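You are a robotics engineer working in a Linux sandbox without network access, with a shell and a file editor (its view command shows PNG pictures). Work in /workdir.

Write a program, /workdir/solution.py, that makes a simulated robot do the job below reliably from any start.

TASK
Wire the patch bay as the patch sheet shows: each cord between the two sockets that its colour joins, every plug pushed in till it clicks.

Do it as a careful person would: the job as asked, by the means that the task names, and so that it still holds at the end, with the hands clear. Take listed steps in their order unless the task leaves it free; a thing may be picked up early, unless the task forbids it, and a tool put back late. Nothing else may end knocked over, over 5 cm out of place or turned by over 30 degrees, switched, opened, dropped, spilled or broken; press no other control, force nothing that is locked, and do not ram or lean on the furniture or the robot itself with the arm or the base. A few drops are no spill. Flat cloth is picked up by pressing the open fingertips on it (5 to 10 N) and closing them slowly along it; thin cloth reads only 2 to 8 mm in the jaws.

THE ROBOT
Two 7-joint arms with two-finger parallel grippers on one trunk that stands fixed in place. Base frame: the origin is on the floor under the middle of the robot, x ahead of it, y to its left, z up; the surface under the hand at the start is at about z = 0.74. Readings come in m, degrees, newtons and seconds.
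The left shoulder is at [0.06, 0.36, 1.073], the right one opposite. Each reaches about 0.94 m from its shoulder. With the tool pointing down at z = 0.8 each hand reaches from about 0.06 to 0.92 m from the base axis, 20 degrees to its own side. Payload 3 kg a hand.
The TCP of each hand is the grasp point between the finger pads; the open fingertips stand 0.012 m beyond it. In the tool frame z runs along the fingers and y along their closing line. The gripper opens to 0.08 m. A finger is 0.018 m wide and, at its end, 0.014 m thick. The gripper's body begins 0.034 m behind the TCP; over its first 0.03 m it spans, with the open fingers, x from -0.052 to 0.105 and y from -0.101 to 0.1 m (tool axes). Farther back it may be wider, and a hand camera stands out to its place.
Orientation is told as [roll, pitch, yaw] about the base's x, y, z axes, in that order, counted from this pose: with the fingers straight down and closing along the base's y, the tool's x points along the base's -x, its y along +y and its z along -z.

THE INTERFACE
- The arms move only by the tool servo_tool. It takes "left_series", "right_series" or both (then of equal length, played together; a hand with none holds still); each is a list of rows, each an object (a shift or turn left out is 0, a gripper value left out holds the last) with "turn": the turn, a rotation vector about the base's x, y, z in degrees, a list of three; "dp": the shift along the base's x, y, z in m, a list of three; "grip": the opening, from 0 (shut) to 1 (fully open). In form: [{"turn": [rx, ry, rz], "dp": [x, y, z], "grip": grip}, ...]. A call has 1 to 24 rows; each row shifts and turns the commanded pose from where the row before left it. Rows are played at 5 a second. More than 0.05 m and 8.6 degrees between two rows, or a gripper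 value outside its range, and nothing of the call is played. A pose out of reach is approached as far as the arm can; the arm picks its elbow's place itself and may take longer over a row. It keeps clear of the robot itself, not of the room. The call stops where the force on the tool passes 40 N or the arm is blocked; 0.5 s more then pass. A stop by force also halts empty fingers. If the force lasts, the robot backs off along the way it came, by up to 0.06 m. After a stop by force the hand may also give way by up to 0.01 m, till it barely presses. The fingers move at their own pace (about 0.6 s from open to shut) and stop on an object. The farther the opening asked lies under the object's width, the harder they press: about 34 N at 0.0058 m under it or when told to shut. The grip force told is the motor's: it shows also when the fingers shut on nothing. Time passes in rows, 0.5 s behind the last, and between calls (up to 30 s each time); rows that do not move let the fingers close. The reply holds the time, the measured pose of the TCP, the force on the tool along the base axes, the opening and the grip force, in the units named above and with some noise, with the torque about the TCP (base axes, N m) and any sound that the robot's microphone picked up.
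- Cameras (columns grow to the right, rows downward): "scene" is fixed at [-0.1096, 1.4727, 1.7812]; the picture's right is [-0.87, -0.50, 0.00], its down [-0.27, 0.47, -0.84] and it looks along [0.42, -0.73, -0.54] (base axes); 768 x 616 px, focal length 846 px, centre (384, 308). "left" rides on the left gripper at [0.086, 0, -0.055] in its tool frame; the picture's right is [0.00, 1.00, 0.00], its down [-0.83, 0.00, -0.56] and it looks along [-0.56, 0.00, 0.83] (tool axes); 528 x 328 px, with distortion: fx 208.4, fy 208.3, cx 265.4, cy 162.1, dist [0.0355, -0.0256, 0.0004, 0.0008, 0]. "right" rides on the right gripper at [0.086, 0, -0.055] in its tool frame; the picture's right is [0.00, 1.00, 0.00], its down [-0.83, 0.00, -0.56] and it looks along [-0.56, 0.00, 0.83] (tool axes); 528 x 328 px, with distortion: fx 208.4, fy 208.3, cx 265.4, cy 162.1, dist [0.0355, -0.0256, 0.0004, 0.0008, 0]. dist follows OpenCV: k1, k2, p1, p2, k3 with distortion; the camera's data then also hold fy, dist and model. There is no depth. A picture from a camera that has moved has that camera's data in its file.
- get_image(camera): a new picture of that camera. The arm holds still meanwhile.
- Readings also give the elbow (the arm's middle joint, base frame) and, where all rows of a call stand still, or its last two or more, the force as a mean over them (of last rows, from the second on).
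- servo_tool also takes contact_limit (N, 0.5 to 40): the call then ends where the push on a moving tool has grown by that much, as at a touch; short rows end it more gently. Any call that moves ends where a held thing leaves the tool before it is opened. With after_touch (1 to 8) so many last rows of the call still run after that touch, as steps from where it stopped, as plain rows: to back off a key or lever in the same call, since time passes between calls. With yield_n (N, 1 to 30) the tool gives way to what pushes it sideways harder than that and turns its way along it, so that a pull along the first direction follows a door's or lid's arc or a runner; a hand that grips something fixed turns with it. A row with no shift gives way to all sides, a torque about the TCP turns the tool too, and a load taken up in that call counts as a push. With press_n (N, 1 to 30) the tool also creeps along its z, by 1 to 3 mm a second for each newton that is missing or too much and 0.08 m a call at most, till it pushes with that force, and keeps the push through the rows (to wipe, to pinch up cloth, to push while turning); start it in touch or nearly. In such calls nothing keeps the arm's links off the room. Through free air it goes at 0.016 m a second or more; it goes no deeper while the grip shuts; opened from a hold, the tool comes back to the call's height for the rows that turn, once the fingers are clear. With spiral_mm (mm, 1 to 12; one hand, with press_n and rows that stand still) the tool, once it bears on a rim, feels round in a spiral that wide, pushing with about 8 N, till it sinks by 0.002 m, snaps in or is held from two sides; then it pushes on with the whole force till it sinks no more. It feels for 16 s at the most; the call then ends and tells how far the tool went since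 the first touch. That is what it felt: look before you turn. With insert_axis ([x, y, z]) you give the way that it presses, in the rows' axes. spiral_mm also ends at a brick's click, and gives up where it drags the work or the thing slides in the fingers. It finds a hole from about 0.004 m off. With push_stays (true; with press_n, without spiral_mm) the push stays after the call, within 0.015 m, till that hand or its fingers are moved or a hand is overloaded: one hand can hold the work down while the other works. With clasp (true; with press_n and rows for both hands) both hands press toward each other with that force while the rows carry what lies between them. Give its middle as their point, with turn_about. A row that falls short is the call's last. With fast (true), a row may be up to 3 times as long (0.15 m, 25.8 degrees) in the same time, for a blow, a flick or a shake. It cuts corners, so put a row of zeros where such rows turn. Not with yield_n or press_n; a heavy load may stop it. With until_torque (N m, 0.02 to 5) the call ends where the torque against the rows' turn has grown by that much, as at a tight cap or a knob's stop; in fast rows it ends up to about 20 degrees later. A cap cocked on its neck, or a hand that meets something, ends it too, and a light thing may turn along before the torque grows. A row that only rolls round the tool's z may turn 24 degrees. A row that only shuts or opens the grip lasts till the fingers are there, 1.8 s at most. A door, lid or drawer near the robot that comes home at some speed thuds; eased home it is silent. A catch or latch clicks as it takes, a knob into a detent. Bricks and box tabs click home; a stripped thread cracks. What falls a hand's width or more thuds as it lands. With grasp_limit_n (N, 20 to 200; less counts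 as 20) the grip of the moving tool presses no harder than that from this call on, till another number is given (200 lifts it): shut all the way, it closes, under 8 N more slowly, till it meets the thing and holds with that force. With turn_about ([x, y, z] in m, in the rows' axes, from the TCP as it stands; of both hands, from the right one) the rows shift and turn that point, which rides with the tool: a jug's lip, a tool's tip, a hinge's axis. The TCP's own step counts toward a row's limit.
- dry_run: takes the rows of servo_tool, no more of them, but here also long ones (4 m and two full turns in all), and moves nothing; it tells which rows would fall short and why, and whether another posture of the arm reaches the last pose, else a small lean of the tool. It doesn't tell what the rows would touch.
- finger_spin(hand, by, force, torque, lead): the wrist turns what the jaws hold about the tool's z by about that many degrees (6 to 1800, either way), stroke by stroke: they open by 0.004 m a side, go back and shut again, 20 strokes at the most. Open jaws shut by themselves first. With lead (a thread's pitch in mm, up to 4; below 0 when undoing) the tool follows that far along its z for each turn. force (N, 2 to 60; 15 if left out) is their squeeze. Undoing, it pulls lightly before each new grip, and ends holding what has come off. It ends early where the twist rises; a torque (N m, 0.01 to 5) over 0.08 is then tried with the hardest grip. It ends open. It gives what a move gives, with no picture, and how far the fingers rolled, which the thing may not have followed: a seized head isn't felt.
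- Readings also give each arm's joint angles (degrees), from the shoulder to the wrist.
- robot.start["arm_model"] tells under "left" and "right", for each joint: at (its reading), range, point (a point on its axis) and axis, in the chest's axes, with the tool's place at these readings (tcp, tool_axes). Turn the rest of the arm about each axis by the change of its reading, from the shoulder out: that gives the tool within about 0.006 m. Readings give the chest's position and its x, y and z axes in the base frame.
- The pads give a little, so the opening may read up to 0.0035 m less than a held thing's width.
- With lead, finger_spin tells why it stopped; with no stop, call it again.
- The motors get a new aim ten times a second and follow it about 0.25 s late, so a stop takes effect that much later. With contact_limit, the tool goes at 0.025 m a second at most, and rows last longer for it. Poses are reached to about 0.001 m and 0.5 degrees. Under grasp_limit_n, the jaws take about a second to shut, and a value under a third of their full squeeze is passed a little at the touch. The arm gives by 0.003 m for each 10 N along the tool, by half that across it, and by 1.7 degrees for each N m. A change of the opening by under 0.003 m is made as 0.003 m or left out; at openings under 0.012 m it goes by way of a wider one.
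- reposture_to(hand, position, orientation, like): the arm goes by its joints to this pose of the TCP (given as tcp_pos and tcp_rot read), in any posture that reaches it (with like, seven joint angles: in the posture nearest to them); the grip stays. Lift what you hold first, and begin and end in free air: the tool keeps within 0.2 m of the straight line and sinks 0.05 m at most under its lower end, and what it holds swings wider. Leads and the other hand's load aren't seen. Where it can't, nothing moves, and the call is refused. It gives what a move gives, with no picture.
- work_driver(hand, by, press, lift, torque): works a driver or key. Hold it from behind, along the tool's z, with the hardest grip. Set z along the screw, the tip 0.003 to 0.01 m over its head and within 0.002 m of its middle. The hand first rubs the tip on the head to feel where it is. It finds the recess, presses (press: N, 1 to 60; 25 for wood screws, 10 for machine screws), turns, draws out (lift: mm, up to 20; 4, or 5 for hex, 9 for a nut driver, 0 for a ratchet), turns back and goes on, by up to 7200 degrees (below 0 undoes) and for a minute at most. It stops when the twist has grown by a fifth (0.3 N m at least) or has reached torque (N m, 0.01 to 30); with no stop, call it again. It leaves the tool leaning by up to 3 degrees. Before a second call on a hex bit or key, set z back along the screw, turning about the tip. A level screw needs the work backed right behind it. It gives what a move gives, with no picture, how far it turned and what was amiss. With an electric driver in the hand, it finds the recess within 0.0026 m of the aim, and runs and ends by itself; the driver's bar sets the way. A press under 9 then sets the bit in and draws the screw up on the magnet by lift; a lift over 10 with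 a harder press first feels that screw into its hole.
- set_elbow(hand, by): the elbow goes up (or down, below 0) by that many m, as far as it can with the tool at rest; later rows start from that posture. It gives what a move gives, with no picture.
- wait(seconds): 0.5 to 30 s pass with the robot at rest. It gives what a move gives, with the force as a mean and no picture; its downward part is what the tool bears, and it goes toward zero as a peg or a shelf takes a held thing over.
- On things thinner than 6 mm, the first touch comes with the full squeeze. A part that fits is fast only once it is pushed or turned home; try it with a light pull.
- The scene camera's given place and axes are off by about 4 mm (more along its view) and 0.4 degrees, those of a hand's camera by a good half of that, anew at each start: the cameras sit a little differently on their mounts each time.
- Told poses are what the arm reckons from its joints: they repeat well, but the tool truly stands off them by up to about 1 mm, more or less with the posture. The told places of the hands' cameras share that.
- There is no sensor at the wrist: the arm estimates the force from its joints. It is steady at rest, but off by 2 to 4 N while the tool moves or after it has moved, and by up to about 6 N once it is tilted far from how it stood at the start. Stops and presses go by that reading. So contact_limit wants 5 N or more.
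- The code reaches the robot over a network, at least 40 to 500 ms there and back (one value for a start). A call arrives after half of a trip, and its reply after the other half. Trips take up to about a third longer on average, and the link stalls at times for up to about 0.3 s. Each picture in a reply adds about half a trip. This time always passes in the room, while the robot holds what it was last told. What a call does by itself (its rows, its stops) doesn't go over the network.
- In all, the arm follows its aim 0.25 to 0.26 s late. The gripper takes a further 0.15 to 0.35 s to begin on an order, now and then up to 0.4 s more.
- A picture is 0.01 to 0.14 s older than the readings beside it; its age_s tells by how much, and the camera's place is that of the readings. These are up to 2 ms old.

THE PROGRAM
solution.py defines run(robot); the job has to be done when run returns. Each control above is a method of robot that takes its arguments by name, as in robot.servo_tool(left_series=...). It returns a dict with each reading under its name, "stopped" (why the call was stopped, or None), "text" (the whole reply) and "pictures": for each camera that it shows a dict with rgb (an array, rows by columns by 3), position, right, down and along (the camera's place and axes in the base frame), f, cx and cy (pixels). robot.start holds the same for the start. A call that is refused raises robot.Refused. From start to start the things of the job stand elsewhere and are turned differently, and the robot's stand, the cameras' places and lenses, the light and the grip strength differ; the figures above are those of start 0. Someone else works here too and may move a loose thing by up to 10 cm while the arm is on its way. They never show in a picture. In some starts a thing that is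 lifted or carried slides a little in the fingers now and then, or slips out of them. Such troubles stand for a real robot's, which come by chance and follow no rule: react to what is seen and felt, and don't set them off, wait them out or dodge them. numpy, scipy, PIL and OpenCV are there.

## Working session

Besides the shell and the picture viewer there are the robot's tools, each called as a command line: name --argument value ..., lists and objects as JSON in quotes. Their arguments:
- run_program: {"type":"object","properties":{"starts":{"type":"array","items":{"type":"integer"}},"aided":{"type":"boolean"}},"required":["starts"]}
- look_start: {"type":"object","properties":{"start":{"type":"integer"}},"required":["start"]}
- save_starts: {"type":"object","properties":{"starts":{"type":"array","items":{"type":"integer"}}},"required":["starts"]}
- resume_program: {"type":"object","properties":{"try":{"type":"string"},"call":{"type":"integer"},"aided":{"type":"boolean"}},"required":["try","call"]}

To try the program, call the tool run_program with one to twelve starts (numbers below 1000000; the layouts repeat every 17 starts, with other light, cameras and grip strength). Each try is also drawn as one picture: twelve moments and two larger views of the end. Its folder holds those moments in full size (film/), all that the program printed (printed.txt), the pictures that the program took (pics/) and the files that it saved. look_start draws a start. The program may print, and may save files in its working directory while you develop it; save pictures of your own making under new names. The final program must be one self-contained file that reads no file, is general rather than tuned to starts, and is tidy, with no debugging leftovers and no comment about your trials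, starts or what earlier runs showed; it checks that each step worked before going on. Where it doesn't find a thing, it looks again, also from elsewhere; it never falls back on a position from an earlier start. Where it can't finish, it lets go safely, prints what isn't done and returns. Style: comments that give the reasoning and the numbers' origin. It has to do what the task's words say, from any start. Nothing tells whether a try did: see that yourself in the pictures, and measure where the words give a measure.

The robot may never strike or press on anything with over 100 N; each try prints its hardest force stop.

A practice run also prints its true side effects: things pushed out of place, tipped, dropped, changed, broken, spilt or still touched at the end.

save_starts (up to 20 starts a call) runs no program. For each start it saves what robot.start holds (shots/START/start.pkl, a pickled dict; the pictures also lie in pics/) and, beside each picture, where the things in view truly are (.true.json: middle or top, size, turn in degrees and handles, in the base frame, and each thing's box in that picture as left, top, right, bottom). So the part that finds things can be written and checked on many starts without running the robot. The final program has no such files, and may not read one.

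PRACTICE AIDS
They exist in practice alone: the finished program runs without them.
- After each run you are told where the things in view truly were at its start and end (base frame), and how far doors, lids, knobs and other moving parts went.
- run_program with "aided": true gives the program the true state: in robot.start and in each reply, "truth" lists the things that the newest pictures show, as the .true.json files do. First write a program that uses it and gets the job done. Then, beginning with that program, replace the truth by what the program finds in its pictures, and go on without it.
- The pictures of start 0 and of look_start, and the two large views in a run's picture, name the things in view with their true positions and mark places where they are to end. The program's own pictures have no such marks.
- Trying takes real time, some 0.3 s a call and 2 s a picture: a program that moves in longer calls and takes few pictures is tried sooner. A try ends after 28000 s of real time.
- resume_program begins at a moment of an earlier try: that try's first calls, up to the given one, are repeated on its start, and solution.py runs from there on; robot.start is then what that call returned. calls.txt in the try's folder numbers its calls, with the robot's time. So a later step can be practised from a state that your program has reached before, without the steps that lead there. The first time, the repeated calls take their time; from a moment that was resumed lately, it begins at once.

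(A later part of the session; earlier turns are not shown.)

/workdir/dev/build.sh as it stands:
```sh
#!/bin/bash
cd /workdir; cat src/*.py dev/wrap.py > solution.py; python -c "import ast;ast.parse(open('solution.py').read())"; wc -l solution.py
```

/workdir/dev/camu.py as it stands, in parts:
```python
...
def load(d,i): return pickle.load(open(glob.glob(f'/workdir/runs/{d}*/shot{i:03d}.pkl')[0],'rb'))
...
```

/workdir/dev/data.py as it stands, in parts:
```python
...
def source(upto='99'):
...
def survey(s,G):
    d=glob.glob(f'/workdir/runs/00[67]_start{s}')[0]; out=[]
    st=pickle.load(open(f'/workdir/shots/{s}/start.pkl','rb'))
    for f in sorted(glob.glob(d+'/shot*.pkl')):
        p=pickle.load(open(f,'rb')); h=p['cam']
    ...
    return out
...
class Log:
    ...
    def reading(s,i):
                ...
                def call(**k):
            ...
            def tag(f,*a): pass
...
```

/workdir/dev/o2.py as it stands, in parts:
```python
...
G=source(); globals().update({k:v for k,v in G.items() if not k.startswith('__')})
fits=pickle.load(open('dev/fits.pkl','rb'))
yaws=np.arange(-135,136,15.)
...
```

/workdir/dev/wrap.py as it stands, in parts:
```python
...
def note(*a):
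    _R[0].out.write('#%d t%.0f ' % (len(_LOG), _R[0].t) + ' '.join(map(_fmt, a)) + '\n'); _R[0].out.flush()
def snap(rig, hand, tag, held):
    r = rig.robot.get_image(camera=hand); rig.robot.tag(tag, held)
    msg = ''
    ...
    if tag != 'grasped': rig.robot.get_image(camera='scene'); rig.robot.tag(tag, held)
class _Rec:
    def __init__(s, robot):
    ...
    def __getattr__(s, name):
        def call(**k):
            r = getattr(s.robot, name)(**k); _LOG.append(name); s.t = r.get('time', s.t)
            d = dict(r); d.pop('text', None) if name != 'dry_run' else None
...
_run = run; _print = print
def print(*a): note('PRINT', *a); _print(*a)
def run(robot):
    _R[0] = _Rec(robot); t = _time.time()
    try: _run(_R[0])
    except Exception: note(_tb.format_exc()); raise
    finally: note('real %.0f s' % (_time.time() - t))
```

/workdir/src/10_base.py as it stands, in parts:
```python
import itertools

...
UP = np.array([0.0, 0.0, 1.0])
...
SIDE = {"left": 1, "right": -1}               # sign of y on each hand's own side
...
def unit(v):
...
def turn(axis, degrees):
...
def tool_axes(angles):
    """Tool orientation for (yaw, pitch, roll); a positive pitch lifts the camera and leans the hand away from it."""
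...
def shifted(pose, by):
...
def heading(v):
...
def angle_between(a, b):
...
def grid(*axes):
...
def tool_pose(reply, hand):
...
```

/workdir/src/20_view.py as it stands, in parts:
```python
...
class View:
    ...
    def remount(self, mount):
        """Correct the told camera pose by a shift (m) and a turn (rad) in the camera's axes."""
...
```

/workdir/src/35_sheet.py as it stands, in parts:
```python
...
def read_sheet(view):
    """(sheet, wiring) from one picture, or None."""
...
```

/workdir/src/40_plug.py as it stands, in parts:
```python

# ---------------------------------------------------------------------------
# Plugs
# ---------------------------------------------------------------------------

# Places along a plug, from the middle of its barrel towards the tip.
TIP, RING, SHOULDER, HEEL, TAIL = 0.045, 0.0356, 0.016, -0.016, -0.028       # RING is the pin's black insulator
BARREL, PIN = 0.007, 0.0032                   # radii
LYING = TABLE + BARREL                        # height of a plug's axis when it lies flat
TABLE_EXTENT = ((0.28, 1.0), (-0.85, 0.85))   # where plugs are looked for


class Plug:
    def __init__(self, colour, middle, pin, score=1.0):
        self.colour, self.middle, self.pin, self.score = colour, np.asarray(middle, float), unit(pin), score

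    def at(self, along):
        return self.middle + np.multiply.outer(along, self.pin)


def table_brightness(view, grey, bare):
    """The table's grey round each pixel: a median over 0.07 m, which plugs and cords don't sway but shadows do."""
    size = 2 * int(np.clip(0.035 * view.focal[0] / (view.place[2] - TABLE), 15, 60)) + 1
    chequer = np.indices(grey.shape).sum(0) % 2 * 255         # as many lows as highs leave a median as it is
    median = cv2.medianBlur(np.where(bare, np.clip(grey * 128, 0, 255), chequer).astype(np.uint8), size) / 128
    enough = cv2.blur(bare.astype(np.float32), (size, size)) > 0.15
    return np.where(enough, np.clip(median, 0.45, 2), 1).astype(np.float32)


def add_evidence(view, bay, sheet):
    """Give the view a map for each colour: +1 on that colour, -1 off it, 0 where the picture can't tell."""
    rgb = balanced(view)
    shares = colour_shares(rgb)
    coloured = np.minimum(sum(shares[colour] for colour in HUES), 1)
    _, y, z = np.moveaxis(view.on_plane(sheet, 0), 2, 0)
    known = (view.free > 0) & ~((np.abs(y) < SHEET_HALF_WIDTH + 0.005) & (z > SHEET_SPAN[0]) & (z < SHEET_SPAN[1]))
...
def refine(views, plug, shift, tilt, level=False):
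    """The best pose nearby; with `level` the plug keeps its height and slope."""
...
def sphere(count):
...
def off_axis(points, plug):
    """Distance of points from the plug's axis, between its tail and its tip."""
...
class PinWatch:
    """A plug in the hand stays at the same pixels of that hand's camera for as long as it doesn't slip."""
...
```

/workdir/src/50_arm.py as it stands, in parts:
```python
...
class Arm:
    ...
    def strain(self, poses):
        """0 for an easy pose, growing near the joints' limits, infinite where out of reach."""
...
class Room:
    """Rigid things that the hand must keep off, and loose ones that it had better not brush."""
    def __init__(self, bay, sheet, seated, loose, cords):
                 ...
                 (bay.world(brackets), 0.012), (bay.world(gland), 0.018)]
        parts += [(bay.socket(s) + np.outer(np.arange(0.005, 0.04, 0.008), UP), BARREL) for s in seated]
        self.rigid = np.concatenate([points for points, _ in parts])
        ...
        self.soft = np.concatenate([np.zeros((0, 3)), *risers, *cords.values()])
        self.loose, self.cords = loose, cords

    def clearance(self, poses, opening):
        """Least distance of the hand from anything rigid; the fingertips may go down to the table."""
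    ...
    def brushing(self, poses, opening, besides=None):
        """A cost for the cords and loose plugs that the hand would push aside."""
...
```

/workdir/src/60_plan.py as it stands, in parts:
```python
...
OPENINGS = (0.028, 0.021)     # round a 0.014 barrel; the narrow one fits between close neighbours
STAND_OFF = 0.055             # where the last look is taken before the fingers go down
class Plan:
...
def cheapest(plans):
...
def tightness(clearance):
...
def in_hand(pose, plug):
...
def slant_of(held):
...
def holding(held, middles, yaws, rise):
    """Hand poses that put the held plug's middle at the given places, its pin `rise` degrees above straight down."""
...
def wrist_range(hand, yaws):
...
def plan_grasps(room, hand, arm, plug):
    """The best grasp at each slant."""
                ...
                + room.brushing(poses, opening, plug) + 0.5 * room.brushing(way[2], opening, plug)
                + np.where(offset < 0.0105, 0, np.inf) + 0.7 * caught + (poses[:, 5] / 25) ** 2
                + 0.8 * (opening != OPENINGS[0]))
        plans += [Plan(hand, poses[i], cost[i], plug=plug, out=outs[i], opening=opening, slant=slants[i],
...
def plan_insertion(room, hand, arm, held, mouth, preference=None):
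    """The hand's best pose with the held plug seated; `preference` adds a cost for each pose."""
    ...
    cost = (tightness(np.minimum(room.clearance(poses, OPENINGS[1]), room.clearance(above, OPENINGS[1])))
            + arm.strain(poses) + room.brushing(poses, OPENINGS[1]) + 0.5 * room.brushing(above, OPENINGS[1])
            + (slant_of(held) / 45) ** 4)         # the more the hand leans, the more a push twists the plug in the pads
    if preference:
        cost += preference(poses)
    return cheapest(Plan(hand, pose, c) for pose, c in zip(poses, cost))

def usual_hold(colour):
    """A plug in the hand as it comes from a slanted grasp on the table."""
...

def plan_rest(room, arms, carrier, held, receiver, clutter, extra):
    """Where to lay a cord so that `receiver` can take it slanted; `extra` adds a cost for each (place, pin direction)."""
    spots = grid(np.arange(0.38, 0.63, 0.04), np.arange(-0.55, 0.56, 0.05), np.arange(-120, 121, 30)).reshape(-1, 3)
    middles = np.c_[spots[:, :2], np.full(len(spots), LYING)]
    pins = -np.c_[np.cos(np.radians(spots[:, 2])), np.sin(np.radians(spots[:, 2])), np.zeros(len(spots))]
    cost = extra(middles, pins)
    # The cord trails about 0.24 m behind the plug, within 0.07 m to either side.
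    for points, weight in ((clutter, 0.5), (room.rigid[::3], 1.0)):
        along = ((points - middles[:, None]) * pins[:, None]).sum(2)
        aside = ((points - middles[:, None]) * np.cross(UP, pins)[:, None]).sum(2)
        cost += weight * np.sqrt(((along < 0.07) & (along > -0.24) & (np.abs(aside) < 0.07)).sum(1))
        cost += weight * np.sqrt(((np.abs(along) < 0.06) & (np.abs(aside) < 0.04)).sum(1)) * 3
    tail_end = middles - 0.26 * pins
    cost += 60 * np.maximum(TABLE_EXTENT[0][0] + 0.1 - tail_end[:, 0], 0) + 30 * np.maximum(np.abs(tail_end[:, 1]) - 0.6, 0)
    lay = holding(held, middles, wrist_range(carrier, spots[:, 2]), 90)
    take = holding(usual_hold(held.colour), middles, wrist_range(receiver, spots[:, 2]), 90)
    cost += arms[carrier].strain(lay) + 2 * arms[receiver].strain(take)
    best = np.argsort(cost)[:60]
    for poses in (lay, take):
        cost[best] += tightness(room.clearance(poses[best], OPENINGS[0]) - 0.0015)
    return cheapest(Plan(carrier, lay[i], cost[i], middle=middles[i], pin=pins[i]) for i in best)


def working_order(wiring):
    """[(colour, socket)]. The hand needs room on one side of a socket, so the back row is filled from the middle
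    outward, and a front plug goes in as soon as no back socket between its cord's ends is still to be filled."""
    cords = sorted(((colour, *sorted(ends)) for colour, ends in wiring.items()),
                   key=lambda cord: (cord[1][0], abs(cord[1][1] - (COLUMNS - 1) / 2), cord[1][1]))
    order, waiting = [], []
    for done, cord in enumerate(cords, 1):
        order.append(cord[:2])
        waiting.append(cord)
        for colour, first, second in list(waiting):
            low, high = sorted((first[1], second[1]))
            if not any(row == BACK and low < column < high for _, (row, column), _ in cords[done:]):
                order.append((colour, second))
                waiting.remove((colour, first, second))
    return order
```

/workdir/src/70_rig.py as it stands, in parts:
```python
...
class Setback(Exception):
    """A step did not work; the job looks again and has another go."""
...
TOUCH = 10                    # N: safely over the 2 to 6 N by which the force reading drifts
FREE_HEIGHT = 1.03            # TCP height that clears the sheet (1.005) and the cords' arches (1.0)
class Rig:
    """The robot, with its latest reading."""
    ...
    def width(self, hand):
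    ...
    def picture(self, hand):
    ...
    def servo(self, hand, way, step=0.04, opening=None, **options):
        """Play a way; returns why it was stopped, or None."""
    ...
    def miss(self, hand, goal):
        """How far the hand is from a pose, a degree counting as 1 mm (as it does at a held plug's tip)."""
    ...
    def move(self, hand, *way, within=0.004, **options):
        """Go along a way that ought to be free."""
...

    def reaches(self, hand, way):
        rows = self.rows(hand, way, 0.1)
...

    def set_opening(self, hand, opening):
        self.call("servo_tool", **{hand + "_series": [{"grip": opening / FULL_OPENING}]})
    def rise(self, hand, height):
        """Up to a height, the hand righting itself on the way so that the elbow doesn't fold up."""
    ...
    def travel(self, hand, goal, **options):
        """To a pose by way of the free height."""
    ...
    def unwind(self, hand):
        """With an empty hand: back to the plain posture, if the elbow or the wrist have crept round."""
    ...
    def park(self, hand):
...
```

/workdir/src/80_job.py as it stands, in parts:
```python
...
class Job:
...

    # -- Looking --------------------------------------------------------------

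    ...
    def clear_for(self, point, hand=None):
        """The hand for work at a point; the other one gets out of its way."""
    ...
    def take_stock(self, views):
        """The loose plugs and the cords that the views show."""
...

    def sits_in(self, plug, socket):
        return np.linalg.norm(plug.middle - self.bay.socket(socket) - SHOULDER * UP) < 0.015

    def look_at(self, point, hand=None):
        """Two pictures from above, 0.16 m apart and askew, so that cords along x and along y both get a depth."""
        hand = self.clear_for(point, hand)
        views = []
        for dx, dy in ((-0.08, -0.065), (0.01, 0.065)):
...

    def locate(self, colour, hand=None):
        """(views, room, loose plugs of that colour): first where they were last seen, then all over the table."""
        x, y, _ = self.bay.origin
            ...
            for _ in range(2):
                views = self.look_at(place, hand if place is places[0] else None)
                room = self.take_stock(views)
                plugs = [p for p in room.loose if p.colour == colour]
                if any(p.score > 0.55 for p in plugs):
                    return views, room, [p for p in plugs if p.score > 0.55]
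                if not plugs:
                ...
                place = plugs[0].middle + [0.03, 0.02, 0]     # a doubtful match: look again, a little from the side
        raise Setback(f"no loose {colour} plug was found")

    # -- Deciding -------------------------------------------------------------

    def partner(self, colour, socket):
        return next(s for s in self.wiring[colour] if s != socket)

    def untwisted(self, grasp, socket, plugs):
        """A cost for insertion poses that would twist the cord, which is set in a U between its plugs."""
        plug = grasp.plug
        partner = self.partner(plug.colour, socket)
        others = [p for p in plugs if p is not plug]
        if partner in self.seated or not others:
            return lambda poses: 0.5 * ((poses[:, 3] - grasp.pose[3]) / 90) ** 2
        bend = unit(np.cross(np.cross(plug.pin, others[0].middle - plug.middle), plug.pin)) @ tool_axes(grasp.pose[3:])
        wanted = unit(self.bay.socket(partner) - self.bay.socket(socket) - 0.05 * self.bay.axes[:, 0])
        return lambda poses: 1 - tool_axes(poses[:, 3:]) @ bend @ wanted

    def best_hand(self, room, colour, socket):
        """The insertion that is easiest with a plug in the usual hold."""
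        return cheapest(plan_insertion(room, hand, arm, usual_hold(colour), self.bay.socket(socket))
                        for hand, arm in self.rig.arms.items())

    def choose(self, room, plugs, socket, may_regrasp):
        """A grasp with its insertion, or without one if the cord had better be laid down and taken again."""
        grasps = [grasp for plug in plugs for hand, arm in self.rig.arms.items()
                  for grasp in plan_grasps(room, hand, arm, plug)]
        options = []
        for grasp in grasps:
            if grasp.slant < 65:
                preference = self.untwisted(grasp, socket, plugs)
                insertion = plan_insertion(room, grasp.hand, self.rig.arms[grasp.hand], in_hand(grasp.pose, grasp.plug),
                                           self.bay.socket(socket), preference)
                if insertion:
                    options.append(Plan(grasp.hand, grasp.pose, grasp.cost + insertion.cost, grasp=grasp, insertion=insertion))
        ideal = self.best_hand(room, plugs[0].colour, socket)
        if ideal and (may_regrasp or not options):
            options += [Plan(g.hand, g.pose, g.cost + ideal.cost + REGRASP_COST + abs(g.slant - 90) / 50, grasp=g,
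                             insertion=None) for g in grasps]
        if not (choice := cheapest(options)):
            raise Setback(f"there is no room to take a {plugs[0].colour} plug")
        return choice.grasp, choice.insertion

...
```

```bash
cd /workdir && python - <<'E'
s=open('src/50_arm.py').read()
s=s.replace("np.outer(np.arange(0.005, 0.04, 0.008), UP), BARREL)","np.outer(np.arange(0.005, 0.046, 0.008), UP), BARREL)")
open('src/50_arm.py','w').write(s)

s=open('src/60_plan.py').read()
s=s.replace('''                + np.where(offset < 0.0105, 0, np.inf) + 0.7 * caught + (poses[:, 5] / 25) ** 2
''','''                + np.where(offset < 0.0098, np.maximum(offset - 0.0085, 0) / 0.001, np.inf)
                + 0.7 * caught + (poses[:, 5] / 25) ** 2
''')
s=s.replace('''            + arm.strain(poses) + room.brushing(poses, OPENINGS[1]) + 0.5 * room.brushing(above, OPENINGS[1])
''','''            + arm.strain(np.r_[poses, above]).reshape(2, -1).mean(0)
            + room.brushing(poses, OPENINGS[1]) + 0.5 * room.brushing(above, OPENINGS[1])
''')
s=s.replace('''def usual_hold(colour):''','''def lean_of(pose):
    """The level direction from a socket to the hand that holds a plug upright over it."""
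    return -turn(UP, pose[3])[:, 0]


def plan_way_in(room, arm, seated):
    """The pose from which the hand comes to a socket: on the side that it leans to, which is free of plugs, and high
    enough for the pin to pass over them. It pushes cords aside from there, where from above it would trap them."""
    lean = lean_of(seated)
    aside = unit([min(lean[0], 0), lean[1], 0])               # not backwards: reach is short there, and the sheet near
    poses = np.array([shifted(seated, 0.085 * UP + gap * aside) for gap in (0.07, 0.045, 0.02, 0)])
    good = np.isfinite(arm.strain(poses)) & (room.clearance(poses, OPENINGS[1]) > 0.006)
    return poses[good.argmax()] if good.any() else shifted(seated, 0.06 * UP)


def bend_of(plug, room):
    """The direction in which a plug's cord curves: it keeps the set of the U in which it was stored."""
    others = [p.middle for p in room.loose if p.colour == plug.colour and p is not plug and p.score > 0.45]
    points = np.array(others) if others else room.cords.get(plug.colour, np.zeros((0, 3)))
    points = points[off_axis(points, plug) > 0.012]
    if len(points) == 0:
        return np.zeros(3)
    return unit(np.cross(np.cross(plug.pin, np.median(points, 0) - plug.middle), plug.pin))


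def usual_hold(colour):''')
old=s[s.index('def plan_rest('):]
new='''def plan_rest(room, arms, carrier, held, receiver, clutter, extra):
    """Where to lay a plug so that `receiver` can take it slanted; `extra` adds a cost for each (place, pin direction)."""
    spots = grid(np.arange(0.37, 0.63, 0.035), np.arange(-0.56, 0.57, 0.04), np.arange(-100, 101, 20)).reshape(-1, 3)
    middles = np.c_[spots[:, :2], np.full(len(spots), LYING)]
    pins = -np.c_[np.cos(np.radians(spots[:, 2])), np.sin(np.radians(spots[:, 2])), np.zeros(len(spots))]
    cost = extra(middles, pins)
    for points, weight in ((clutter, 1.5), (room.rigid[::3], 3.0)):
        cost += weight * np.sqrt(in_lane(points, middles, pins, (-0.06, 0.06), 0.045))
    few = np.argsort(cost)[:400]
    middles, pins, cost, yaws = middles[few], pins[few], cost[few], spots[few, 2]
    lay = holding(held, middles, wrist_range(carrier, yaws), 90)
    take = holding(usual_hold(held.colour), middles, wrist_range(receiver, yaws), 90)
    cost += arms[carrier].strain(lay) + 2 * arms[receiver].strain(take)
    best = np.argsort(cost)[:100]
    for poses in (lay, take):
        cost[best] += tightness(room.clearance(poses[best], OPENINGS[0]))
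    return cheapest(Plan(carrier, lay[i], cost[i], middle=middles[i], pin=pins[i]) for i in best)


def in_lane(points, middles, pins, span, half_width):
    """For each lying plug: how many of the points are in a strip along its axis."""
    along = points @ pins.T - (middles * pins).sum(1)
    sideways = np.cross(UP, pins)
    aside = points @ sideways.T - (middles * sideways).sum(1)
    return ((along > span[0]) & (along < span[1]) & (np.abs(aside) < half_width)).sum(0)


def working_order(wiring):
    """[(colour, socket)]. The hand needs room on one side of a socket, so the back row is filled from the middle
    outward, and a front plug goes in as soon as no back socket between its cord's ends is still to be filled.
    Of two cords that wait, the later one lies on top, so it is finished first."""
    cords = sorted(((colour, *sorted(ends)) for colour, ends in wiring.items()),
                   key=lambda cord: (cord[1][0], abs(cord[1][1] - (COLUMNS - 1) / 2), cord[1][1]))
    order, waiting = [], []
    for done, cord in enumerate(cords, 1):
        order.append(cord[:2])
        waiting.append(cord)
        for colour, first, second in waiting[::-1]:
            low, high = sorted((first[1], second[1]))
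            if not any(row == BACK and low < column < high for _, (row, column), _ in cords[done:]):
                order.append((colour, second))
                waiting.remove((colour, first, second))
    return order
'''
s=s.replace(old,new)
open('src/60_plan.py','w').write(s)

s=open('src/70_rig.py').read()
old=s[s.index('    def reaches('):s.index('    def set_opening')]
s=s.replace(old,'')
open('src/70_rig.py','w').write(s)

s=open('src/80_job.py').read()
head=s[:s.index('    # -- Deciding')]
head=head[head.index('    # -- Looking'):]
new='''

# ---------------------------------------------------------------------------
# The job
# ---------------------------------------------------------------------------

EYE_HEIGHT = 1.12             # of a camera that looks down on the cords, its fingers at the free height
HANG_HEIGHT = 1.19            # TCP height at which a cord's free plug hangs clear of the bay, 0.36 to 0.42 m below
HANG_OFFSET = 0.075           # how far the stiff cord holds that plug out from under the hand
TRAIL = 0.24                  # how far behind the hand the free plug follows when it is drawn over the table
HELD_WIDTH = (0.0105, 0.0155)  # the jaws on a barrel: 0.014 less the pads' give
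REGRASP_COST = 6              # what laying a cord down and taking it again is worth avoiding
MOST_GOES = 14                # at one socket, counting those that only lay a cord out


class Hold:
    """A plug in a hand; `plug` is in the tool frame."""

    def __init__(self, hand, plug):
        self.hand, self.plug, self.colour, self.watch = hand, plug, plug.colour, None


class Job:
    def __init__(self, robot):
        self.rig = Rig(robot)
        self.bay = self.sheet = self.wiring = self.hold = None
        self.seated = {}          # socket: colour
        self.last_seen = {}       # colour: where to look first for its loose plugs
        self.clutter = {}         # colour: points of that cord when it was last in view
        self.failed = []          # grasps that did not work
        self.goes = collections.Counter()     # socket: attempts
        self.counts = collections.Counter()   # what has happened since a plug last went in

'''+head+'''    # -- Deciding -------------------------------------------------------------

    def partner(self, colour, socket):
        return next(s for s in self.wiring[colour] if s != socket)

    def anchor(self, colour):
        """The socket that holds one end of a cord, if any does."""
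        return next((s for s in self.wiring[colour] if s in self.seated), None)

    def bare_room(self):
        return Room(self.bay, self.sheet, self.seated, [], {})

    def cord_cost(self, grasp, room):
        """A cost for insertion poses, for what they do to the cord."""
        if self.anchor(grasp.plug.colour):        # a turn of the hand twists a cord that is fast at its other end
            return lambda poses: ((poses[:, 3] - grasp.pose[3]) / 90) ** 2
        # The cord leaves on the side away from the hand and curves on as its U did. That has to be to the front,
        # or its free plug ends up on the bay or behind it.
        bend = bend_of(grasp.plug, room) @ tool_axes(grasp.pose[3:])
        return lambda poses: (4 * (1 + (tool_axes(poses[:, 3:]) @ bend)[:, 0])
                              + 4 * np.maximum(np.cos(np.radians(poses[:, 3])), 0))

    def best_hand(self, room, colour, socket):
        """The insertion that is easiest with a plug in the usual hold."""
        def backwards(poses):
            return 4 * np.maximum(np.cos(np.radians(poses[:, 3])), 0) * (socket[0] == BACK)

        return cheapest(plan_insertion(room, hand, arm, usual_hold(colour), self.bay.socket(socket), backwards)
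                        for hand, arm in self.rig.arms.items())

    def grasps(self, room, plugs):
        """All ways to take these plugs; those like one that has failed cost more."""
        grasps = [g for plug in plugs for hand, arm in self.rig.arms.items() for g in plan_grasps(room, hand, arm, plug)]
        for grasp, failed in itertools.product(grasps, self.failed):
            if np.linalg.norm(grasp.plug.middle - failed.plug.middle) < 0.015:
                grasp.cost += 2 + 4 * (abs(grasp.slant - failed.slant) < 20)
        return grasps

    def choose(self, room, plugs, socket):
        """A grasp with its insertion, or with the hand that is to take the plug over once it is laid out better."""
        colour, options = plugs[0].colour, []
        ideal = self.best_hand(room, colour, socket)
        for grasp in self.grasps(room, plugs):
            if grasp.slant < 65 and (insertion := plan_insertion(
                    room, grasp.hand, self.rig.arms[grasp.hand], in_hand(grasp.pose, grasp.plug),
                    self.bay.socket(socket), self.cord_cost(grasp, room))):
                options.append(Plan(grasp.hand, grasp.pose, grasp.cost + insertion.cost, grasp=grasp, insertion=insertion))
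            if ideal:
                cost = grasp.cost + ideal.cost + REGRASP_COST * (1 + self.counts["laid"]) + abs(grasp.slant - 90) / 50
                if not self.anchor(colour):       # of the two plugs, the one whose cord will curve to the front
                    cost += 1 + SIDE[ideal.hand] * bend_of(grasp.plug, room) @ tool_axes(grasp.pose[3:])[:, 1]
                options.append(Plan(ideal.hand, grasp.pose, cost, grasp=grasp, insertion=None))
        if not (choice := cheapest(options)):
            self.counts["stuck"] += 1
            raise Setback(f"there is no room to take a {colour} plug")
        return choice

    # -- Taking and carrying --------------------------------------------------

    def pick(self, grasp, room):
        """Take a loose plug, after a last look from close by."""
        rig, hand = self.rig, self.clear_for(None, grasp.hand)
        self.failed.append(grasp)
        rig.travel(hand, shifted(grasp.pose, STAND_OFF * grasp.out), opening=grasp.opening, step=0.035)
        close = rig.picture(hand)
        add_evidence(close, self.bay, self.sheet)
        plug = refine([close], grasp.plug, 0.003, 0.08, level=True)       # one picture can't tell the height
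        note("close", hand, plug.score, plug.middle - grasp.plug.middle, angle_between(plug.pin, grasp.plug.pin))
        if plug.score < 0.45:
            raise Setback(f"the {plug.colour} plug is no longer where it was")
        grasp = cheapest(g for g in plan_grasps(room, hand, rig.arms[hand], plug)
                         if abs(g.slant - grasp.slant) < 5 and rig.miss(hand, shifted(g.pose, STAND_OFF * g.out)) < 0.035)
        if not grasp:
            raise Setback(f"there is no room to take the {plug.colour} plug")
        self.grip(grasp)
        self.carry(shifted(grasp.pose, 0.03 * grasp.out + 0.02 * UP), step=0.012)
        self.failed.pop()

    def grip(self, grasp):
        """Put the fingers round a plug, shut them and see how it sits."""
        rig, hand, plug = self.rig, grasp.hand, grasp.plug
        rig.move(hand, shifted(grasp.pose, 0.025 * grasp.out), within=0.0012, step=0.015, opening=grasp.opening)
        stopped = rig.servo(hand, [grasp.pose], step=0.005, contact_limit=TOUCH)
        if stopped: note("down", rig.pose(hand) - grasp.pose)
        if rig.miss(hand, grasp.pose) > 0.003:
            raise Setback(f"the fingers met something on their way to the {plug.colour} plug")
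        rig.set_opening(hand, 0)
        held = in_hand(rig.pose(hand), plug)
        held.middle[1], held.pin = 0, unit(held.pin * [1, 0, 1])      # closing centres it and lines it up
        view = rig.picture(hand)
        watch = PinWatch(view, Plug(plug.colour, view.tcp + view.tool @ held.middle, view.tool @ held.pin))
        note("grip", rig.width(hand), None if watch.first is None else (watch.first - [RING, 0, SHOULDER]) * 1e3)
        tag(rig, hand, "grasped", held)
        self.hold = Hold(hand, held)
        if not self.has_plug():
            raise Setback(f"the {hand} hand missed the {plug.colour} plug")
        if watch.first is not None:
            along, aside = watch.first[:2] - [RING + 0.0007, 0]       # the ring's near side shows that much ahead
            if abs(along) > 0.005 or abs(aside) > 0.003:
                self.release()
                raise Setback(f"the {plug.colour} plug sat askew in the fingers")
            held.middle += along * held.pin + [0, aside, 0]
            self.hold.watch = watch

    def has_plug(self):
        return HELD_WIDTH[0] < self.rig.width(self.hold.hand) < HELD_WIDTH[1]

    def carry(self, *way, step=0.03, **options):
        try:
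            self.rig.move(self.hold.hand, *way, step=step, **options)
        finally:
            self.last_seen[self.hold.colour] = self.rig.pose(self.hold.hand)[:3]
        if not self.has_plug():
            raise Setback(f"the {self.hold.colour} plug slipped out of the fingers")

    def hang_over(self, point, yaw):
        """Lift the whole cord off the table, pass in front of the bay and let the free plug hang over a point."""
        here = self.rig.pose(self.hold.hand)
        pitch = np.clip(45 - slant_of(self.hold.plug), 0, 25)
        front = min(here[0], self.bay.origin[0] - 0.19)
        over = np.r_[point[:2] - HANG_OFFSET * turn(UP, yaw)[:2, 0], HANG_HEIGHT, yaw, pitch, 0]
        self.carry(np.r_[here[:2], 0.95, here[3], (here[4] + pitch) / 2, 0],
                   np.r_[(here[0] + front) / 2, here[1], HANG_HEIGHT, here[3], pitch, 0], over, within=0.03)
        return over

    def swing_to(self, goal):
        """With the cord's other end fast: up over the seated plugs and any waiting cord, and round the bay's front."""
        here = self.rig.pose(self.hold.hand)
        waiting = [c for c in self.wiring if list(self.seated.values()).count(c) == 1]
        height = 0.96 if len(waiting) > 1 else 0.9
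        lifted = np.r_[here[:2], height, here[3], np.clip(here[4], -15, 15), 0]
        between = np.r_[(here[:2] + goal[:2]) / 2, height, (lifted[3:] + goal[3:]) / 2]
        between[0] = min(between[0], self.bay.origin[0] - 0.11)
        self.carry(lifted, between, np.r_[goal[:2], max(goal[2], height - 0.03), goal[3:]], goal, step=0.022, within=0.008)

    def lay_down(self, room, receiver, out_of_the_way=False):
        """Lay the held plug on a free part of the table, where `receiver` can take it slanted."""
        rig, hand, colour = self.rig, self.hold.hand, self.hold.colour
        anchor = self.anchor(colour)
        lying = [c for c in self.clutter if c != colour and list(self.seated.values()).count(c) < 2]
        clutter = np.concatenate([np.zeros((0, 3))] + [self.clutter[c] for c in lying])

        def extra(middles, pins):
            if anchor:            # the cord's spring pulls back a plug that is laid much further off than it trails
                away = middles - self.bay.socket(anchor)
                return 200 * np.maximum(np.linalg.norm(away, axis=1) - TRAIL - 0.015, 0) + 4 * (1 - (unit(away) * pins).sum(1))
            far_end = middles - (TRAIL + 0.04) * pins
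            aside = np.abs(middles[:, 1] - self.bay.origin[1])
            return (sum(weight * np.sqrt(in_lane(points, middles, pins, (-TRAIL - 0.05, 0), 0.07))
                        for points, weight in ((clutter, 0.5), (room.rigid[::3], 1.0)))
                    + 60 * np.maximum(0.4 - far_end[:, 0], 0) + 30 * np.maximum(np.abs(far_end[:, 1]) - 0.6, 0)
                    + (30 * np.maximum(0.3 - aside, 0) if out_of_the_way else 3 * aside))

        rest = plan_rest(room, rig.arms, hand, self.hold.plug, receiver, clutter, extra)
        if not rest:
            raise Setback(f"there is no place to lay the {colour} cord")
        note("rest", rest.middle, rest.pin, rest.cost)
        above = shifted(rest.pose, 0.03 * UP)
        if anchor:
            self.swing_to(above)
        else:
            self.hang_over(rest.middle - (TRAIL + 0.03) * rest.pin, rest.pose[3])
            self.carry(shifted(rest.pose, 0.14 * UP - 0.03 * rest.pin), above)
        rig.servo(hand, [rest.pose], step=0.005, contact_limit=TOUCH)
        self.release()
        self.counts["laid"] += 1

    def release(self):
        hand, self.hold = self.hold.hand, None
        self.rig.set_opening(hand, OPENINGS[0])
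        self.rig.servo(hand, [shifted(self.rig.pose(hand), 0.06 * UP)], step=0.015)

    # -- Plugging in ----------------------------------------------------------

    def insert(self, socket, insertion, room):
        """Bring the held plug over its socket and push it home."""
        rig, hand, colour = self.rig, self.hold.hand, self.hold.colour
        seated = holding(self.hold.plug, self.bay.socket(socket) + SHOULDER * UP, insertion.pose[3], 0)
        way_in = plan_way_in(room, rig.arms[hand], seated)
        if self.anchor(colour):
            self.swing_to(way_in)
        else:
            # The free plug comes down well in front and is drawn after the hand, so that it ends clear of the bay.
            self.hang_over(np.array([max(way_in[0] - TRAIL - 0.07, 0.34), way_in[1]]), seated[3])
            self.carry(way_in + [-0.11, 0, 0.03, 0, 10, 0], way_in, within=0.008)
        self.carry(shifted(seated, 0.06 * UP), shifted(seated, (PIN_LENGTH + 0.01) * UP), step=0.015, within=0.0007)
        self.check_pin()
        self.push_in(seated)
        self.seated[socket], self.hold = colour, None
        self.counts.clear()
        self.last_seen[colour] = np.array([way_in[0] - TRAIL + 0.04, way_in[1], LYING])
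        self.withdraw(hand)

    def check_pin(self):
        """A plug that has turned in the fingers would miss its socket, and a push would turn it further."""
        watch = self.hold.watch
        change = watch.change(self.rig.picture(self.hold.hand)) if watch else None
        note("pin", None if change is None else change * 1e3)
        if watch: tag(self.rig, self.hold.hand, "hover", self.hold.plug)
        if change is not None and self.counts["slipped"] < 2:
            ring, _, shoulder = change
            if abs(ring) > 0.0015 or abs(ring - shoulder) > 0.0014:
                self.counts["slipped"] += 1
                raise Setback(f"the {self.hold.colour} plug has slid in the fingers")

    def push_in(self, seated):
        """Feel for the hole, then press till the click. The pin's place is least sure towards the camera."""
        rig, hand = self.rig, self.hold.hand
        rig.sounds = ""
        for offset, spiral in ((0, False), (0.004, False), (-0.004, False), (0, True), (0.008, False), (-0.008, False)):
            aim = shifted(seated, offset * lean_of(seated))
            if rig.pose(hand)[2] < seated[2] + PIN_LENGTH + 0.006:
                here = rig.pose(hand)
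                self.carry(np.r_[here[:2], seated[2] + PIN_LENGTH + 0.008, here[3:]], shifted(aim, (PIN_LENGTH + 0.008) * UP),
                           step=0.008, within=0.0007)
            rig.servo(hand, [aim], step=0.003, contact_limit=TOUCH)
            note("peck", offset, (rig.pose(hand) - seated)[2], rig.sounds)
            for force in (22, 28, 30):
                entered = rig.pose(hand)[2] < seated[2] + PIN_LENGTH - 0.005
                if not self.has_plug() or not (entered or spiral and force == 22):
                    break
                rig.call("servo_tool", **{hand + "_series": [{}] * 2}, press_n=force, spiral_mm=6, insert_axis=[0, 0, -1])
                note("press", rig.reading["stopped"], rig.pose(hand) - seated, rig.sounds)
                if "snap" in rig.sounds:
                    return
        raise Setback(f"the {self.hold.colour} plug did not go in")

    def withdraw(self, hand):
        """Back along the fingers and on to the leaning side, clear of the cords before the hand rights itself."""
        rig = self.rig
        rig.set_opening(hand, OPENINGS[1])
        back = shifted(rig.pose(hand), -0.06 * tool_axes(rig.pose(hand)[3:])[:, 2])
        lean = lean_of(back)
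        rig.servo(hand, [back, shifted(back, 0.04 * unit([min(lean[0], 0), lean[1], 0]) + 0.04 * UP)], step=0.015)
        rig.rise(hand, FREE_HEIGHT)
        note("out", rig.reading[hand + "_wrist_force"])
        rig.unwind(hand)

    def replug(self, socket):
        """Pull a plug and put it in anew, which draws its cord's other plug out of a place where no hand gets at it."""
        colour = self.seated[socket]
        room = Room(self.bay, self.sheet, set(self.seated) - {socket}, [], {})
        if not (insertion := self.best_hand(room, colour, socket)):
            raise Setback(f"there is no room to pull the {colour} plug")
        hand, out = self.clear_for(None, insertion.hand), -tool_axes(insertion.pose[3:])[:, 2]
        self.rig.travel(hand, shifted(insertion.pose, STAND_OFF * out), opening=OPENINGS[0], within=0.01)
        self.grip(Plan(hand, insertion.pose, 0, out=out, opening=OPENINGS[1],
                       plug=Plug(colour, self.bay.socket(socket) + SHOULDER * UP, -UP)))
        del self.seated[socket]
        self.carry(shifted(insertion.pose, 0.05 * UP), step=0.005)
        self.insert(socket, insertion, room)

    # -- The whole job --------------------------------------------------------

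    def recover(self):
        """After a setback: nothing in the hands, and both of them up."""
        rig = self.rig
        if self.hold and self.has_plug():
            hand = self.hold.hand
            try:
                if rig.pose(hand)[2] < 0.87:
                    self.carry(np.r_[rig.pose(hand)[:2], 0.88, rig.pose(hand)[3:]], step=0.01, within=0.02)
                self.lay_down(self.bare_room(), hand)
                self.counts["laid"] -= 1
            except Setback:
                self.put_down()
        elif self.hold:
            self.release()
        for hand in SIDE:
            if rig.pose(hand)[2] < 0.9:
                rig.servo(hand, [shifted(rig.pose(hand), 0.04 * UP)], step=0.01)
            rig.rise(hand, FREE_HEIGHT)
            rig.unwind(hand)

    def put_down(self):
        """The last resort: in front of the bay, as well as the arm can, and down till it touches."""
        rig, hand = self.rig, self.hold.hand
        if self.has_plug():
            here = rig.pose(hand)
            spot = np.r_[self.bay.origin[0] - 0.2, self.bay.origin[1] + np.clip(here[1] - self.bay.origin[1], -0.12, 0.12), LYING]
            pose = holding(self.hold.plug, spot, np.clip(here[3], -45, 45), 90)
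            rig.servo(hand, [np.r_[pose[:2], max(here[2], 0.9), pose[3:]], shifted(pose, 0.06 * UP)], step=0.025)
            rig.servo(hand, [pose], step=0.005, contact_limit=TOUCH)
            self.last_seen[self.hold.colour] = spot
        self.release()

    def advance(self, colour, socket):
        """One step towards filling a socket: plug in, lay the cord out better, or take another cord off it."""
        if self.anchor(colour) and (self.counts["stuck"] >= 2 or self.counts["setbacks"] >= 5):
            self.counts.clear()
            return self.replug(self.anchor(colour))
        room, plugs = self.locate(colour)
        choice = self.choose(room, plugs, socket)
        grasp = choice.grasp
        note("plan", colour, socket, [(p.middle, heading(p.pin) % 360, p.pin[2], p.score) for p in plugs], grasp.hand, grasp.pose[3], grasp.slant,
             grasp.opening, grasp.cost, grasp.blocker, choice.insertion and (choice.insertion.pose[3], choice.insertion.cost))
        if grasp.blocker not in (None, colour, *self.seated.values()) and not self.counts[grasp.blocker]:
            self.counts[grasp.blocker] += 1
            room, plugs = self.locate(grasp.blocker)
            if not (grasp := cheapest(g for g in self.grasps(room, plugs) if g.slant > 65)):
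                raise Setback(f"the {plugs[0].colour} cord can't be moved aside")
            self.pick(grasp, room)
            self.lay_down(room, grasp.hand, out_of_the_way=True)
            self.counts["laid"] -= 1
            return
        self.pick(grasp, room)
        if choice.insertion:
            self.insert(socket, choice.insertion, room)
        else:
            self.lay_down(room, choice.hand)

    def next_step(self):
        """The first empty socket in the working order, leaving out cords that have been given up."""
        for colour, socket in working_order(self.wiring):
            if socket not in self.seated and all(self.goes[s] < MOST_GOES or s in self.seated for s in self.wiring[colour]):
                return colour, socket
        return None

    def wire(self):
        while step := self.next_step():
            self.goes[step[1]] += 1
            try:
                self.advance(*step)
            except Setback as setback:
                print(f"Trying again: {setback}.")
                self.counts["setbacks"] += 1
                self.recover()


def run(robot):
    job = Job(robot)
    try:
        job.survey()
        job.wire()
    except Setback as setback:
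        print(f"Stopped: {setback}.")
    for hand in SIDE:
        job.rig.park(hand)
'''
new=new.replace('''    def locate(self, colour, hand=None):
        """(views, room, loose plugs of that colour): first''','''    def locate(self, colour):
        """(room, loose plugs of that colour): first''')
new=new.replace('''                views = self.look_at(place, hand if place is places[0] else None)
                room = self.take_stock(views)
''','''                room = self.take_stock(self.look_at(place))
''').replace("return views, room, [p for p in plugs if p.score > 0.55]","return room, [p for p in plugs if p.score > 0.55]")
new=new.replace('''        raise Setback(f"no loose {colour} plug was found")''','''        self.counts["stuck"] += 2
        raise Setback(f"no loose {colour} plug was found")''')
new=new.replace("def look_at(self, point, hand=None):","def look_at(self, point):").replace("hand = self.clear_for(point, hand)\n        views","hand = self.clear_for(point)\n        views")
open('src/80_job.py','w').write(new)
s=open('src/10_base.py').read().replace("import itertools","import collections\nimport itertools"); open('src/10_base.py','w').write(s)
s=open('src/40_plug.py').read().replace("BARREL, PIN = ","PIN_LENGTH = TIP - SHOULDER\nBARREL, PIN = "); open('src/40_plug.py','w').write(s)

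s=open('dev/wrap.py').read()
old=s[s.index('def snap('):s.index('class _Rec')]
s=s.replace(old,'''def tag(rig, hand, tag, held):
    rig.robot.tag(tag, held); r = rig.robot.last
    if 'truth' in r:
        tcp, T = tool_pose(rig.reading, hand); mine = tcp + T @ held.at(0.008); A = np.c_[held.pin, [0, 1, 0], np.cross([0, 1, 0], held.pin)]
        for t in r['truth']:
            if t['name'] == held.colour + ' cord plug' and np.linalg.norm(mine - t['centre']) < .025:
                note('  true', tag, np.round((t['centre'] - mine) @ T @ A * 1e3, 1), t.get('tilt'), round(angle_between(T @ held.pin, -UP)))
    if tag == 'hover' and _SCENE: rig.robot.get_image(camera='scene')
_SCENE = False; _LIMIT = 9; _N = [0]
class _Abort(Exception): pass
''')
s=s.replace("r = getattr(s.robot, name)(**k);","r = s.last = getattr(s.robot, name)(**k);")
s=s.replace("def print(*a): note('PRINT', *a); _print(*a)",'''def print(*a):
    note('PRINT', *a); _N[0] += str(a[0]).startswith('Trying')
    if not str(a[0]).startswith('Trying'): _print(*a)
    if _N[0] > _LIMIT: raise _Abort()''')
s=s.replace("    except Exception: note(","    except _Abort: _print('aborted')\n    except Exception: note(")
open('dev/wrap.py','w').write(s)
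E
cat > dev/t8.py <<'E'
from data import *
import time
G=source(); globals().update({k:v for k,v in G.items() if not k.startswith('__')})
fits=pickle.load(open('dev/fits.pkl','rb'))
for s in map(int,sys.argv[1:]):
    V=survey(s,G)
    for v in V: v.remount(fits[s][2][v.hand])
    class R: start=pickle.load(open(f'shots/{s}/start.pkl','rb'))
    j=Job(R); j.bay=Bay(*fits[s][0],fits[s][1]); j.sheet,j.wiring=(read_sheet(V[4]) or read_sheet(V[5]))
    for v in V[:4]: add_evidence(v,j.bay,j.sheet)
    rooms=[j.take_stock([V[a],V[a+2]]) for a in (0,1)]
    print(s,end=' '); t=time.time(); gone=set()
    for c,sock in working_order(j.wiring):
        if sock[0]==0:
            r=rooms[c in('blue','orange','yellow')]
            room=Room(j.bay,j.sheet,j.seated,[p for p in r.loose if p.colour not in gone],{k:v for k,v in r.cords.items() if k not in gone})
            plugs=[p for p in room.loose if p.colour==c and p.score>0.45]
            try:
                ch=j.choose(room,plugs,sock); g,i=ch.grasp,ch.insertion; b=j.best_hand(room,c,sock)
                print(f'{c[0]}:{g.hand[0]}{g.slant:.0f}/{g.cost:.0f}'+(f'!{g.blocker[0]}' if g.blocker not in(None,c) else '')+(f'>{i.pose[3]:.0f}/{i.cost:.0f}' if i else f'({b.hand[0]}{b.pose[3]:.0f}/{b.cost:.0f})'),end=' ')
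            except Exception as e: print(c[0],repr(e)[:30],end=' ')
            gone.add(c)
        else:
            b=j.best_hand(j.bare_room(),c,sock); print(f'[{b.hand[0]}{b.pose[3]:.0f}/{b.cost:.0f}]' if b else '[X]',end=' ')
        j.seated[sock]=c
    print('%.0fs'%(time.time()-t))
E
python dev/t8.py 0 1 2 3 4 5 6 7 8 > /tmp/a.out 2>&1 & python dev/t8.py 9 10 11 12 13 14 15 16 > /tmp/b.out 2>&1; wait; cat /tmp/a.out /tmp/b.out
```

```text
0 g:l50/2>-128/2 b:r57/0(r128/1) [r38/1] [r52/1] w:l70/5(r128/1) [r135/1] y:r40/3>68/6 [l-135/1] r:l50/2>-98/2 [r22/1] o:r44/1>90/1 [l-60/2] 2s
1 g:l44/0>-128/2 b:l90/5(r128/1) [r38/1] [r52/1] w:l57/3(r128/1) [r135/1] y:r90/1(l-135/1) [l-135/1] r:l50/2>-98/2 [r22/1] o:r44/3>90/1 [l-60/2] 2s
2 g:l50/1>-128/3 b:r44/2>135/7 [l-120/1] [r60/2] w:l70/2(r135/1) [r135/1] y:r44/4>120/3 [l-135/1] r:l50/5>-98/2 [r22/2] o:r50/1>98/2 [l-60/3] 3s
3 g:r90/2(r120/1) b:r44/2>120/3 [l-52/1] [l-38/1] w:l90/1(r128/1) [r135/1] y:r57/2(l-105/1) [l-135/1] r:l44/0>-90/1 [r15/1] o:r50/4>98/2 [l-8/1] 2s
4 g:l90/0(r135/1) b:r50/2>135/4 [l-120/1] [l-38/2] w:l57/5(r135/1) [r135/1] y:r44/1>120/3 [l-135/1] r:l44/1>-98/1 [r30/3] o:r44/0>98/1 [l-60/2] 2s
5 g:l50/1>-128/2 b:r44/0>135/2 [l-120/1] [r52/1] w:l57/1(r135/1) [r135/1] y:r44/2>120/3 [l-135/1] r:l44/0>-90/1 [r15/1] o:r44/1>90/1 [l-60/2] 3s
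6 g:l44/1>-128/2 b:r44/2>135/2 [l-120/1] [l-38/2] w:l90/3(r135/1) [r135/1] y:r44/4>120/3 [l-135/1] r:l44/0>-98/1 [r30/3] o:r44/2>98/1 [l-60/2] 3s
7 g:l70/6!r(r128/1) b:r40/3>128/2 [l-120/1] [r60/2] w:l57/3(r135/1) [r135/1] y:l50/1>-98/2 [l-135/1] r:l44/2>-98/1 [r22/1] o:r44/2>98/1 [l-60/3] 2s
8 g:r110/1(r135/1) b:r90/0(r135/1) [l-60/1] [l-38/1] w:l90/2(r135/1) [r135/1] y:r44/2>120/3 [l-135/1] r:l44/1>-90/1 [r15/2] o:r44/0>98/1 [l-8/1] 2s
9 g:l50/3>-128/2 b:r90/0(r135/1) [l-120/1] [l-30/1] w:r90/2(r135/1) [r135/1] y:r44/2>120/3 [l-135/1] r:l44/1>-98/1 [r30/3] o:r44/0>98/1 [l-60/2] 2s
10 g:l44/1>-128/2 b:r110/6!y(r135/1) [l-120/1] [l-30/1] w:l57/2(r135/1) [r135/1] y:r44/0>120/3 [l-135/1] r:l50/0>-98/2 [r15/2] o:r44/3>98/1 [l-8/2] 2s
11 g:l44/2>-128/2 b:l90/1(r128/1) [l-120/1] [l-30/1] w:l90/3(r128/1) [r135/1] y:r44/2>120/3 [l-135/1] r:l44/0>-98/1 [r30/3] o:r44/0>98/1 [l-60/2] 2s
12 g:l44/1>-128/2 b:r90/3(r135/1) [l-120/1] [r60/1] w:l90/1(r135/1) [r135/1] y:r44/2>120/4 [l-135/1] r:l44/3>-98/1 [r22/1] o:r44/0>90/1 [l-60/3] 2s
13 g:r44/1>120/2 b:l110/3(r128/1) [l-120/1] [r52/1] w:l57/3(r135/1) [r135/1] y:r40/2>68/6 [l-135/1] r:l44/2>-75/3 [r15/1] o:r50/2>98/2 [l-60/3] 2s
14 g:l44/5!r>-128/2 b:r90/0(r135/1) [l-120/1] [l-30/1] w:l57/2(r135/1) [r135/1] y:r30/0>135/5 [l-135/1] r:l44/1>-98/1 [r30/3] o:r44/0>98/1 [l-60/2] 3s
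15 g:l90/2(r135/1) b:r50/5>135/4 [l-120/1] [r60/2] w:l70/4(r135/1) [r135/1] y:r44/2>120/3 [l-135/1] r:l44/1>-98/1 [r30/2] o:r44/1>98/1 [l-60/3] 2s
16 g:l44/0>-128/2 b:l90/1(r135/1) [l-120/1] [r52/1] w:l57/2(r135/1) [r135/1] y:r44/2>120/4 [l-135/1] r:l44/1>-90/1 [r15/1] o:r44/0>90/1 [l-60/2] 2s
```

```bash
cd /workdir && python - <<'E'
s=open('src/80_job.py').read()
s=s.replace("REGRASP_COST = 6 ","REGRASP_COST = 9 ")
s=s.replace('''        self.last_seen[colour] = np.array([way_in[0] - TRAIL + 0.04, way_in[1], LYING])
''','''        self.expect(colour, np.array([way_in[0] - TRAIL, way_in[1], LYING]), self.bay.socket(socket))
''')
s=s.replace('''        self.release()
        self.counts["laid"] += 1
''','''        self.release()
        self.expect(colour, rest.middle, self.bay.socket(anchor) if anchor else rest.middle - TRAIL * rest.pin)
        self.counts["laid"] += 1
''')
s=s.replace('''    def sits_in(self''','''    def expect(self, colour, plug, far_end):
        """Note where a cord that has just been let go should lie, give or take 0.04 m."""
        self.last_seen[colour] = 0.8 * plug + 0.2 * far_end
        self.clutter[colour] = (np.linspace(plug, far_end, 20)[:, None] + 0.04 * sphere(8)).reshape(-1, 3)

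    def sits_in(self''')
open('src/80_job.py','w').write(s)
s=open('src/50_arm.py').read()
s=s.replace("        self.loose, self.cords = loose, cords\n","        self.loose, self.cords = loose, cords\n        self.taken = np.array([bay.socket(s) for s in seated]).reshape(-1, 3)\n")
open('src/50_arm.py','w').write(s)
s=open('src/60_plan.py').read()
s=s.replace('''    if preference:
''','''    # Cords arch up from the seated plugs, so the hand had better lean away from all of them.
    cost += 3 * ((room.taken - mouth) @ lean_of(poses).T > 0.025).sum(0)
    if preference:
''')
s=s.replace('''    return -turn(UP, pose[3])[:, 0]
''','''    yaw = np.radians(pose[..., 3])
    return -np.stack([np.cos(yaw), np.sin(yaw), 0 * yaw], -1)
''')
open('src/60_plan.py','w').write(s)
E
python dev/t8.py 0 1 2 3 4 5 6 7 8 > /tmp/a.out 2>&1 & python dev/t8.py 9 10 11 12 13 14 15 16 > /tmp/b.out 2>&1; wait; cat /tmp/a.out /tmp/b.out | sed -E 's/ \[[^]]*\]//g'; bash dev/build.sh
```

```text
0 g:l50/2>-128/2 b:r44/2>128/9 w:l70/5(r128/1) y:r70/2(l-135/1) r:l50/2>-98/2 o:r44/1>90/1 2s
1 g:l44/0>-128/2 b:l90/5(r128/1) w:l57/3(r128/1) y:r90/1(l-135/1) r:l50/2>-98/2 o:r44/3>90/1 2s
2 g:l50/1>-128/3 b:r44/2>135/7 w:l70/2(r135/1) y:r57/3(l-135/1) r:l50/5>-98/2 o:r50/1>98/2 2s
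3 g:r90/2(r120/1) b:r44/2>120/3 w:l90/1(r128/1) y:r57/2(l-105/1) r:l44/0>-90/1 o:r50/4>98/2 2s
4 g:l90/0(r135/1) b:r50/2>135/4 w:l57/5(r135/1) y:r90/0(l-135/1) r:l44/1>-98/1 o:r44/0>98/1 2s
5 g:l50/1>-128/2 b:r44/0>135/2 w:l57/1(r135/1) y:r90/1(l-135/1) r:l44/0>-90/1 o:r44/1>90/1 2s
6 g:l44/1>-128/2 b:r44/2>135/2 w:l90/3(r135/1) y:r90/4(l-135/1) r:l44/0>-98/1 o:r44/2>98/1 3s
7 g:l70/6!r(r128/1) b:r40/3>128/2 w:l57/3(r135/1) y:l50/1>-98/2 r:l44/2>-98/1 o:r44/2>98/1 2s
8 g:r110/1(r135/1) b:r90/0(r135/1) w:l90/2(r135/1) y:r57/2(l-135/1) r:l44/1>-90/1 o:r44/0>98/1 2s
9 g:l50/3>-128/2 b:r90/0(r135/1) w:r90/2(r135/1) y:r57/2(l-135/1) r:l44/1>-98/1 o:r44/0>98/1 2s
10 g:l44/1>-128/2 b:r110/6!y(r135/1) w:l57/2(r135/1) y:r57/0(l-135/1) r:l50/0>-98/2 o:r44/3>98/1 2s
11 g:l44/2>-128/2 b:r44/6>128/3 w:l90/3(r128/1) y:r70/1(l-135/1) r:l44/0>-98/1 o:r44/0>98/1 2s
12 g:l44/1>-128/2 b:r90/3(r135/1) w:l90/1(r135/1) y:r70/0(l-135/1) r:l44/3>-98/1 o:r44/0>90/1 2s
13 g:r44/1>120/2 b:l110/3(r128/1) w:l57/3(r135/1) y:l40/3>-120/8 r:l44/2>-75/3 o:r50/2>98/2 2s
14 g:l44/5!r>-128/2 b:r90/0(r135/1) w:l57/2(r135/1) y:l90/0(l-135/1) r:l44/1>-98/1 o:r44/0>98/1 2s
15 g:l90/2(r135/1) b:r50/5>135/4 w:l70/4(r135/1) y:r90/1(l-135/1) r:l44/1>-98/1 o:r44/1>98/1 2s
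16 g:l44/0>-128/2 b:l90/1(r135/1) w:l57/2(r135/1) y:r90/2(l-135/1) r:l44/1>-90/1 o:r44/0>90/1 2s
1638 solution.py
```

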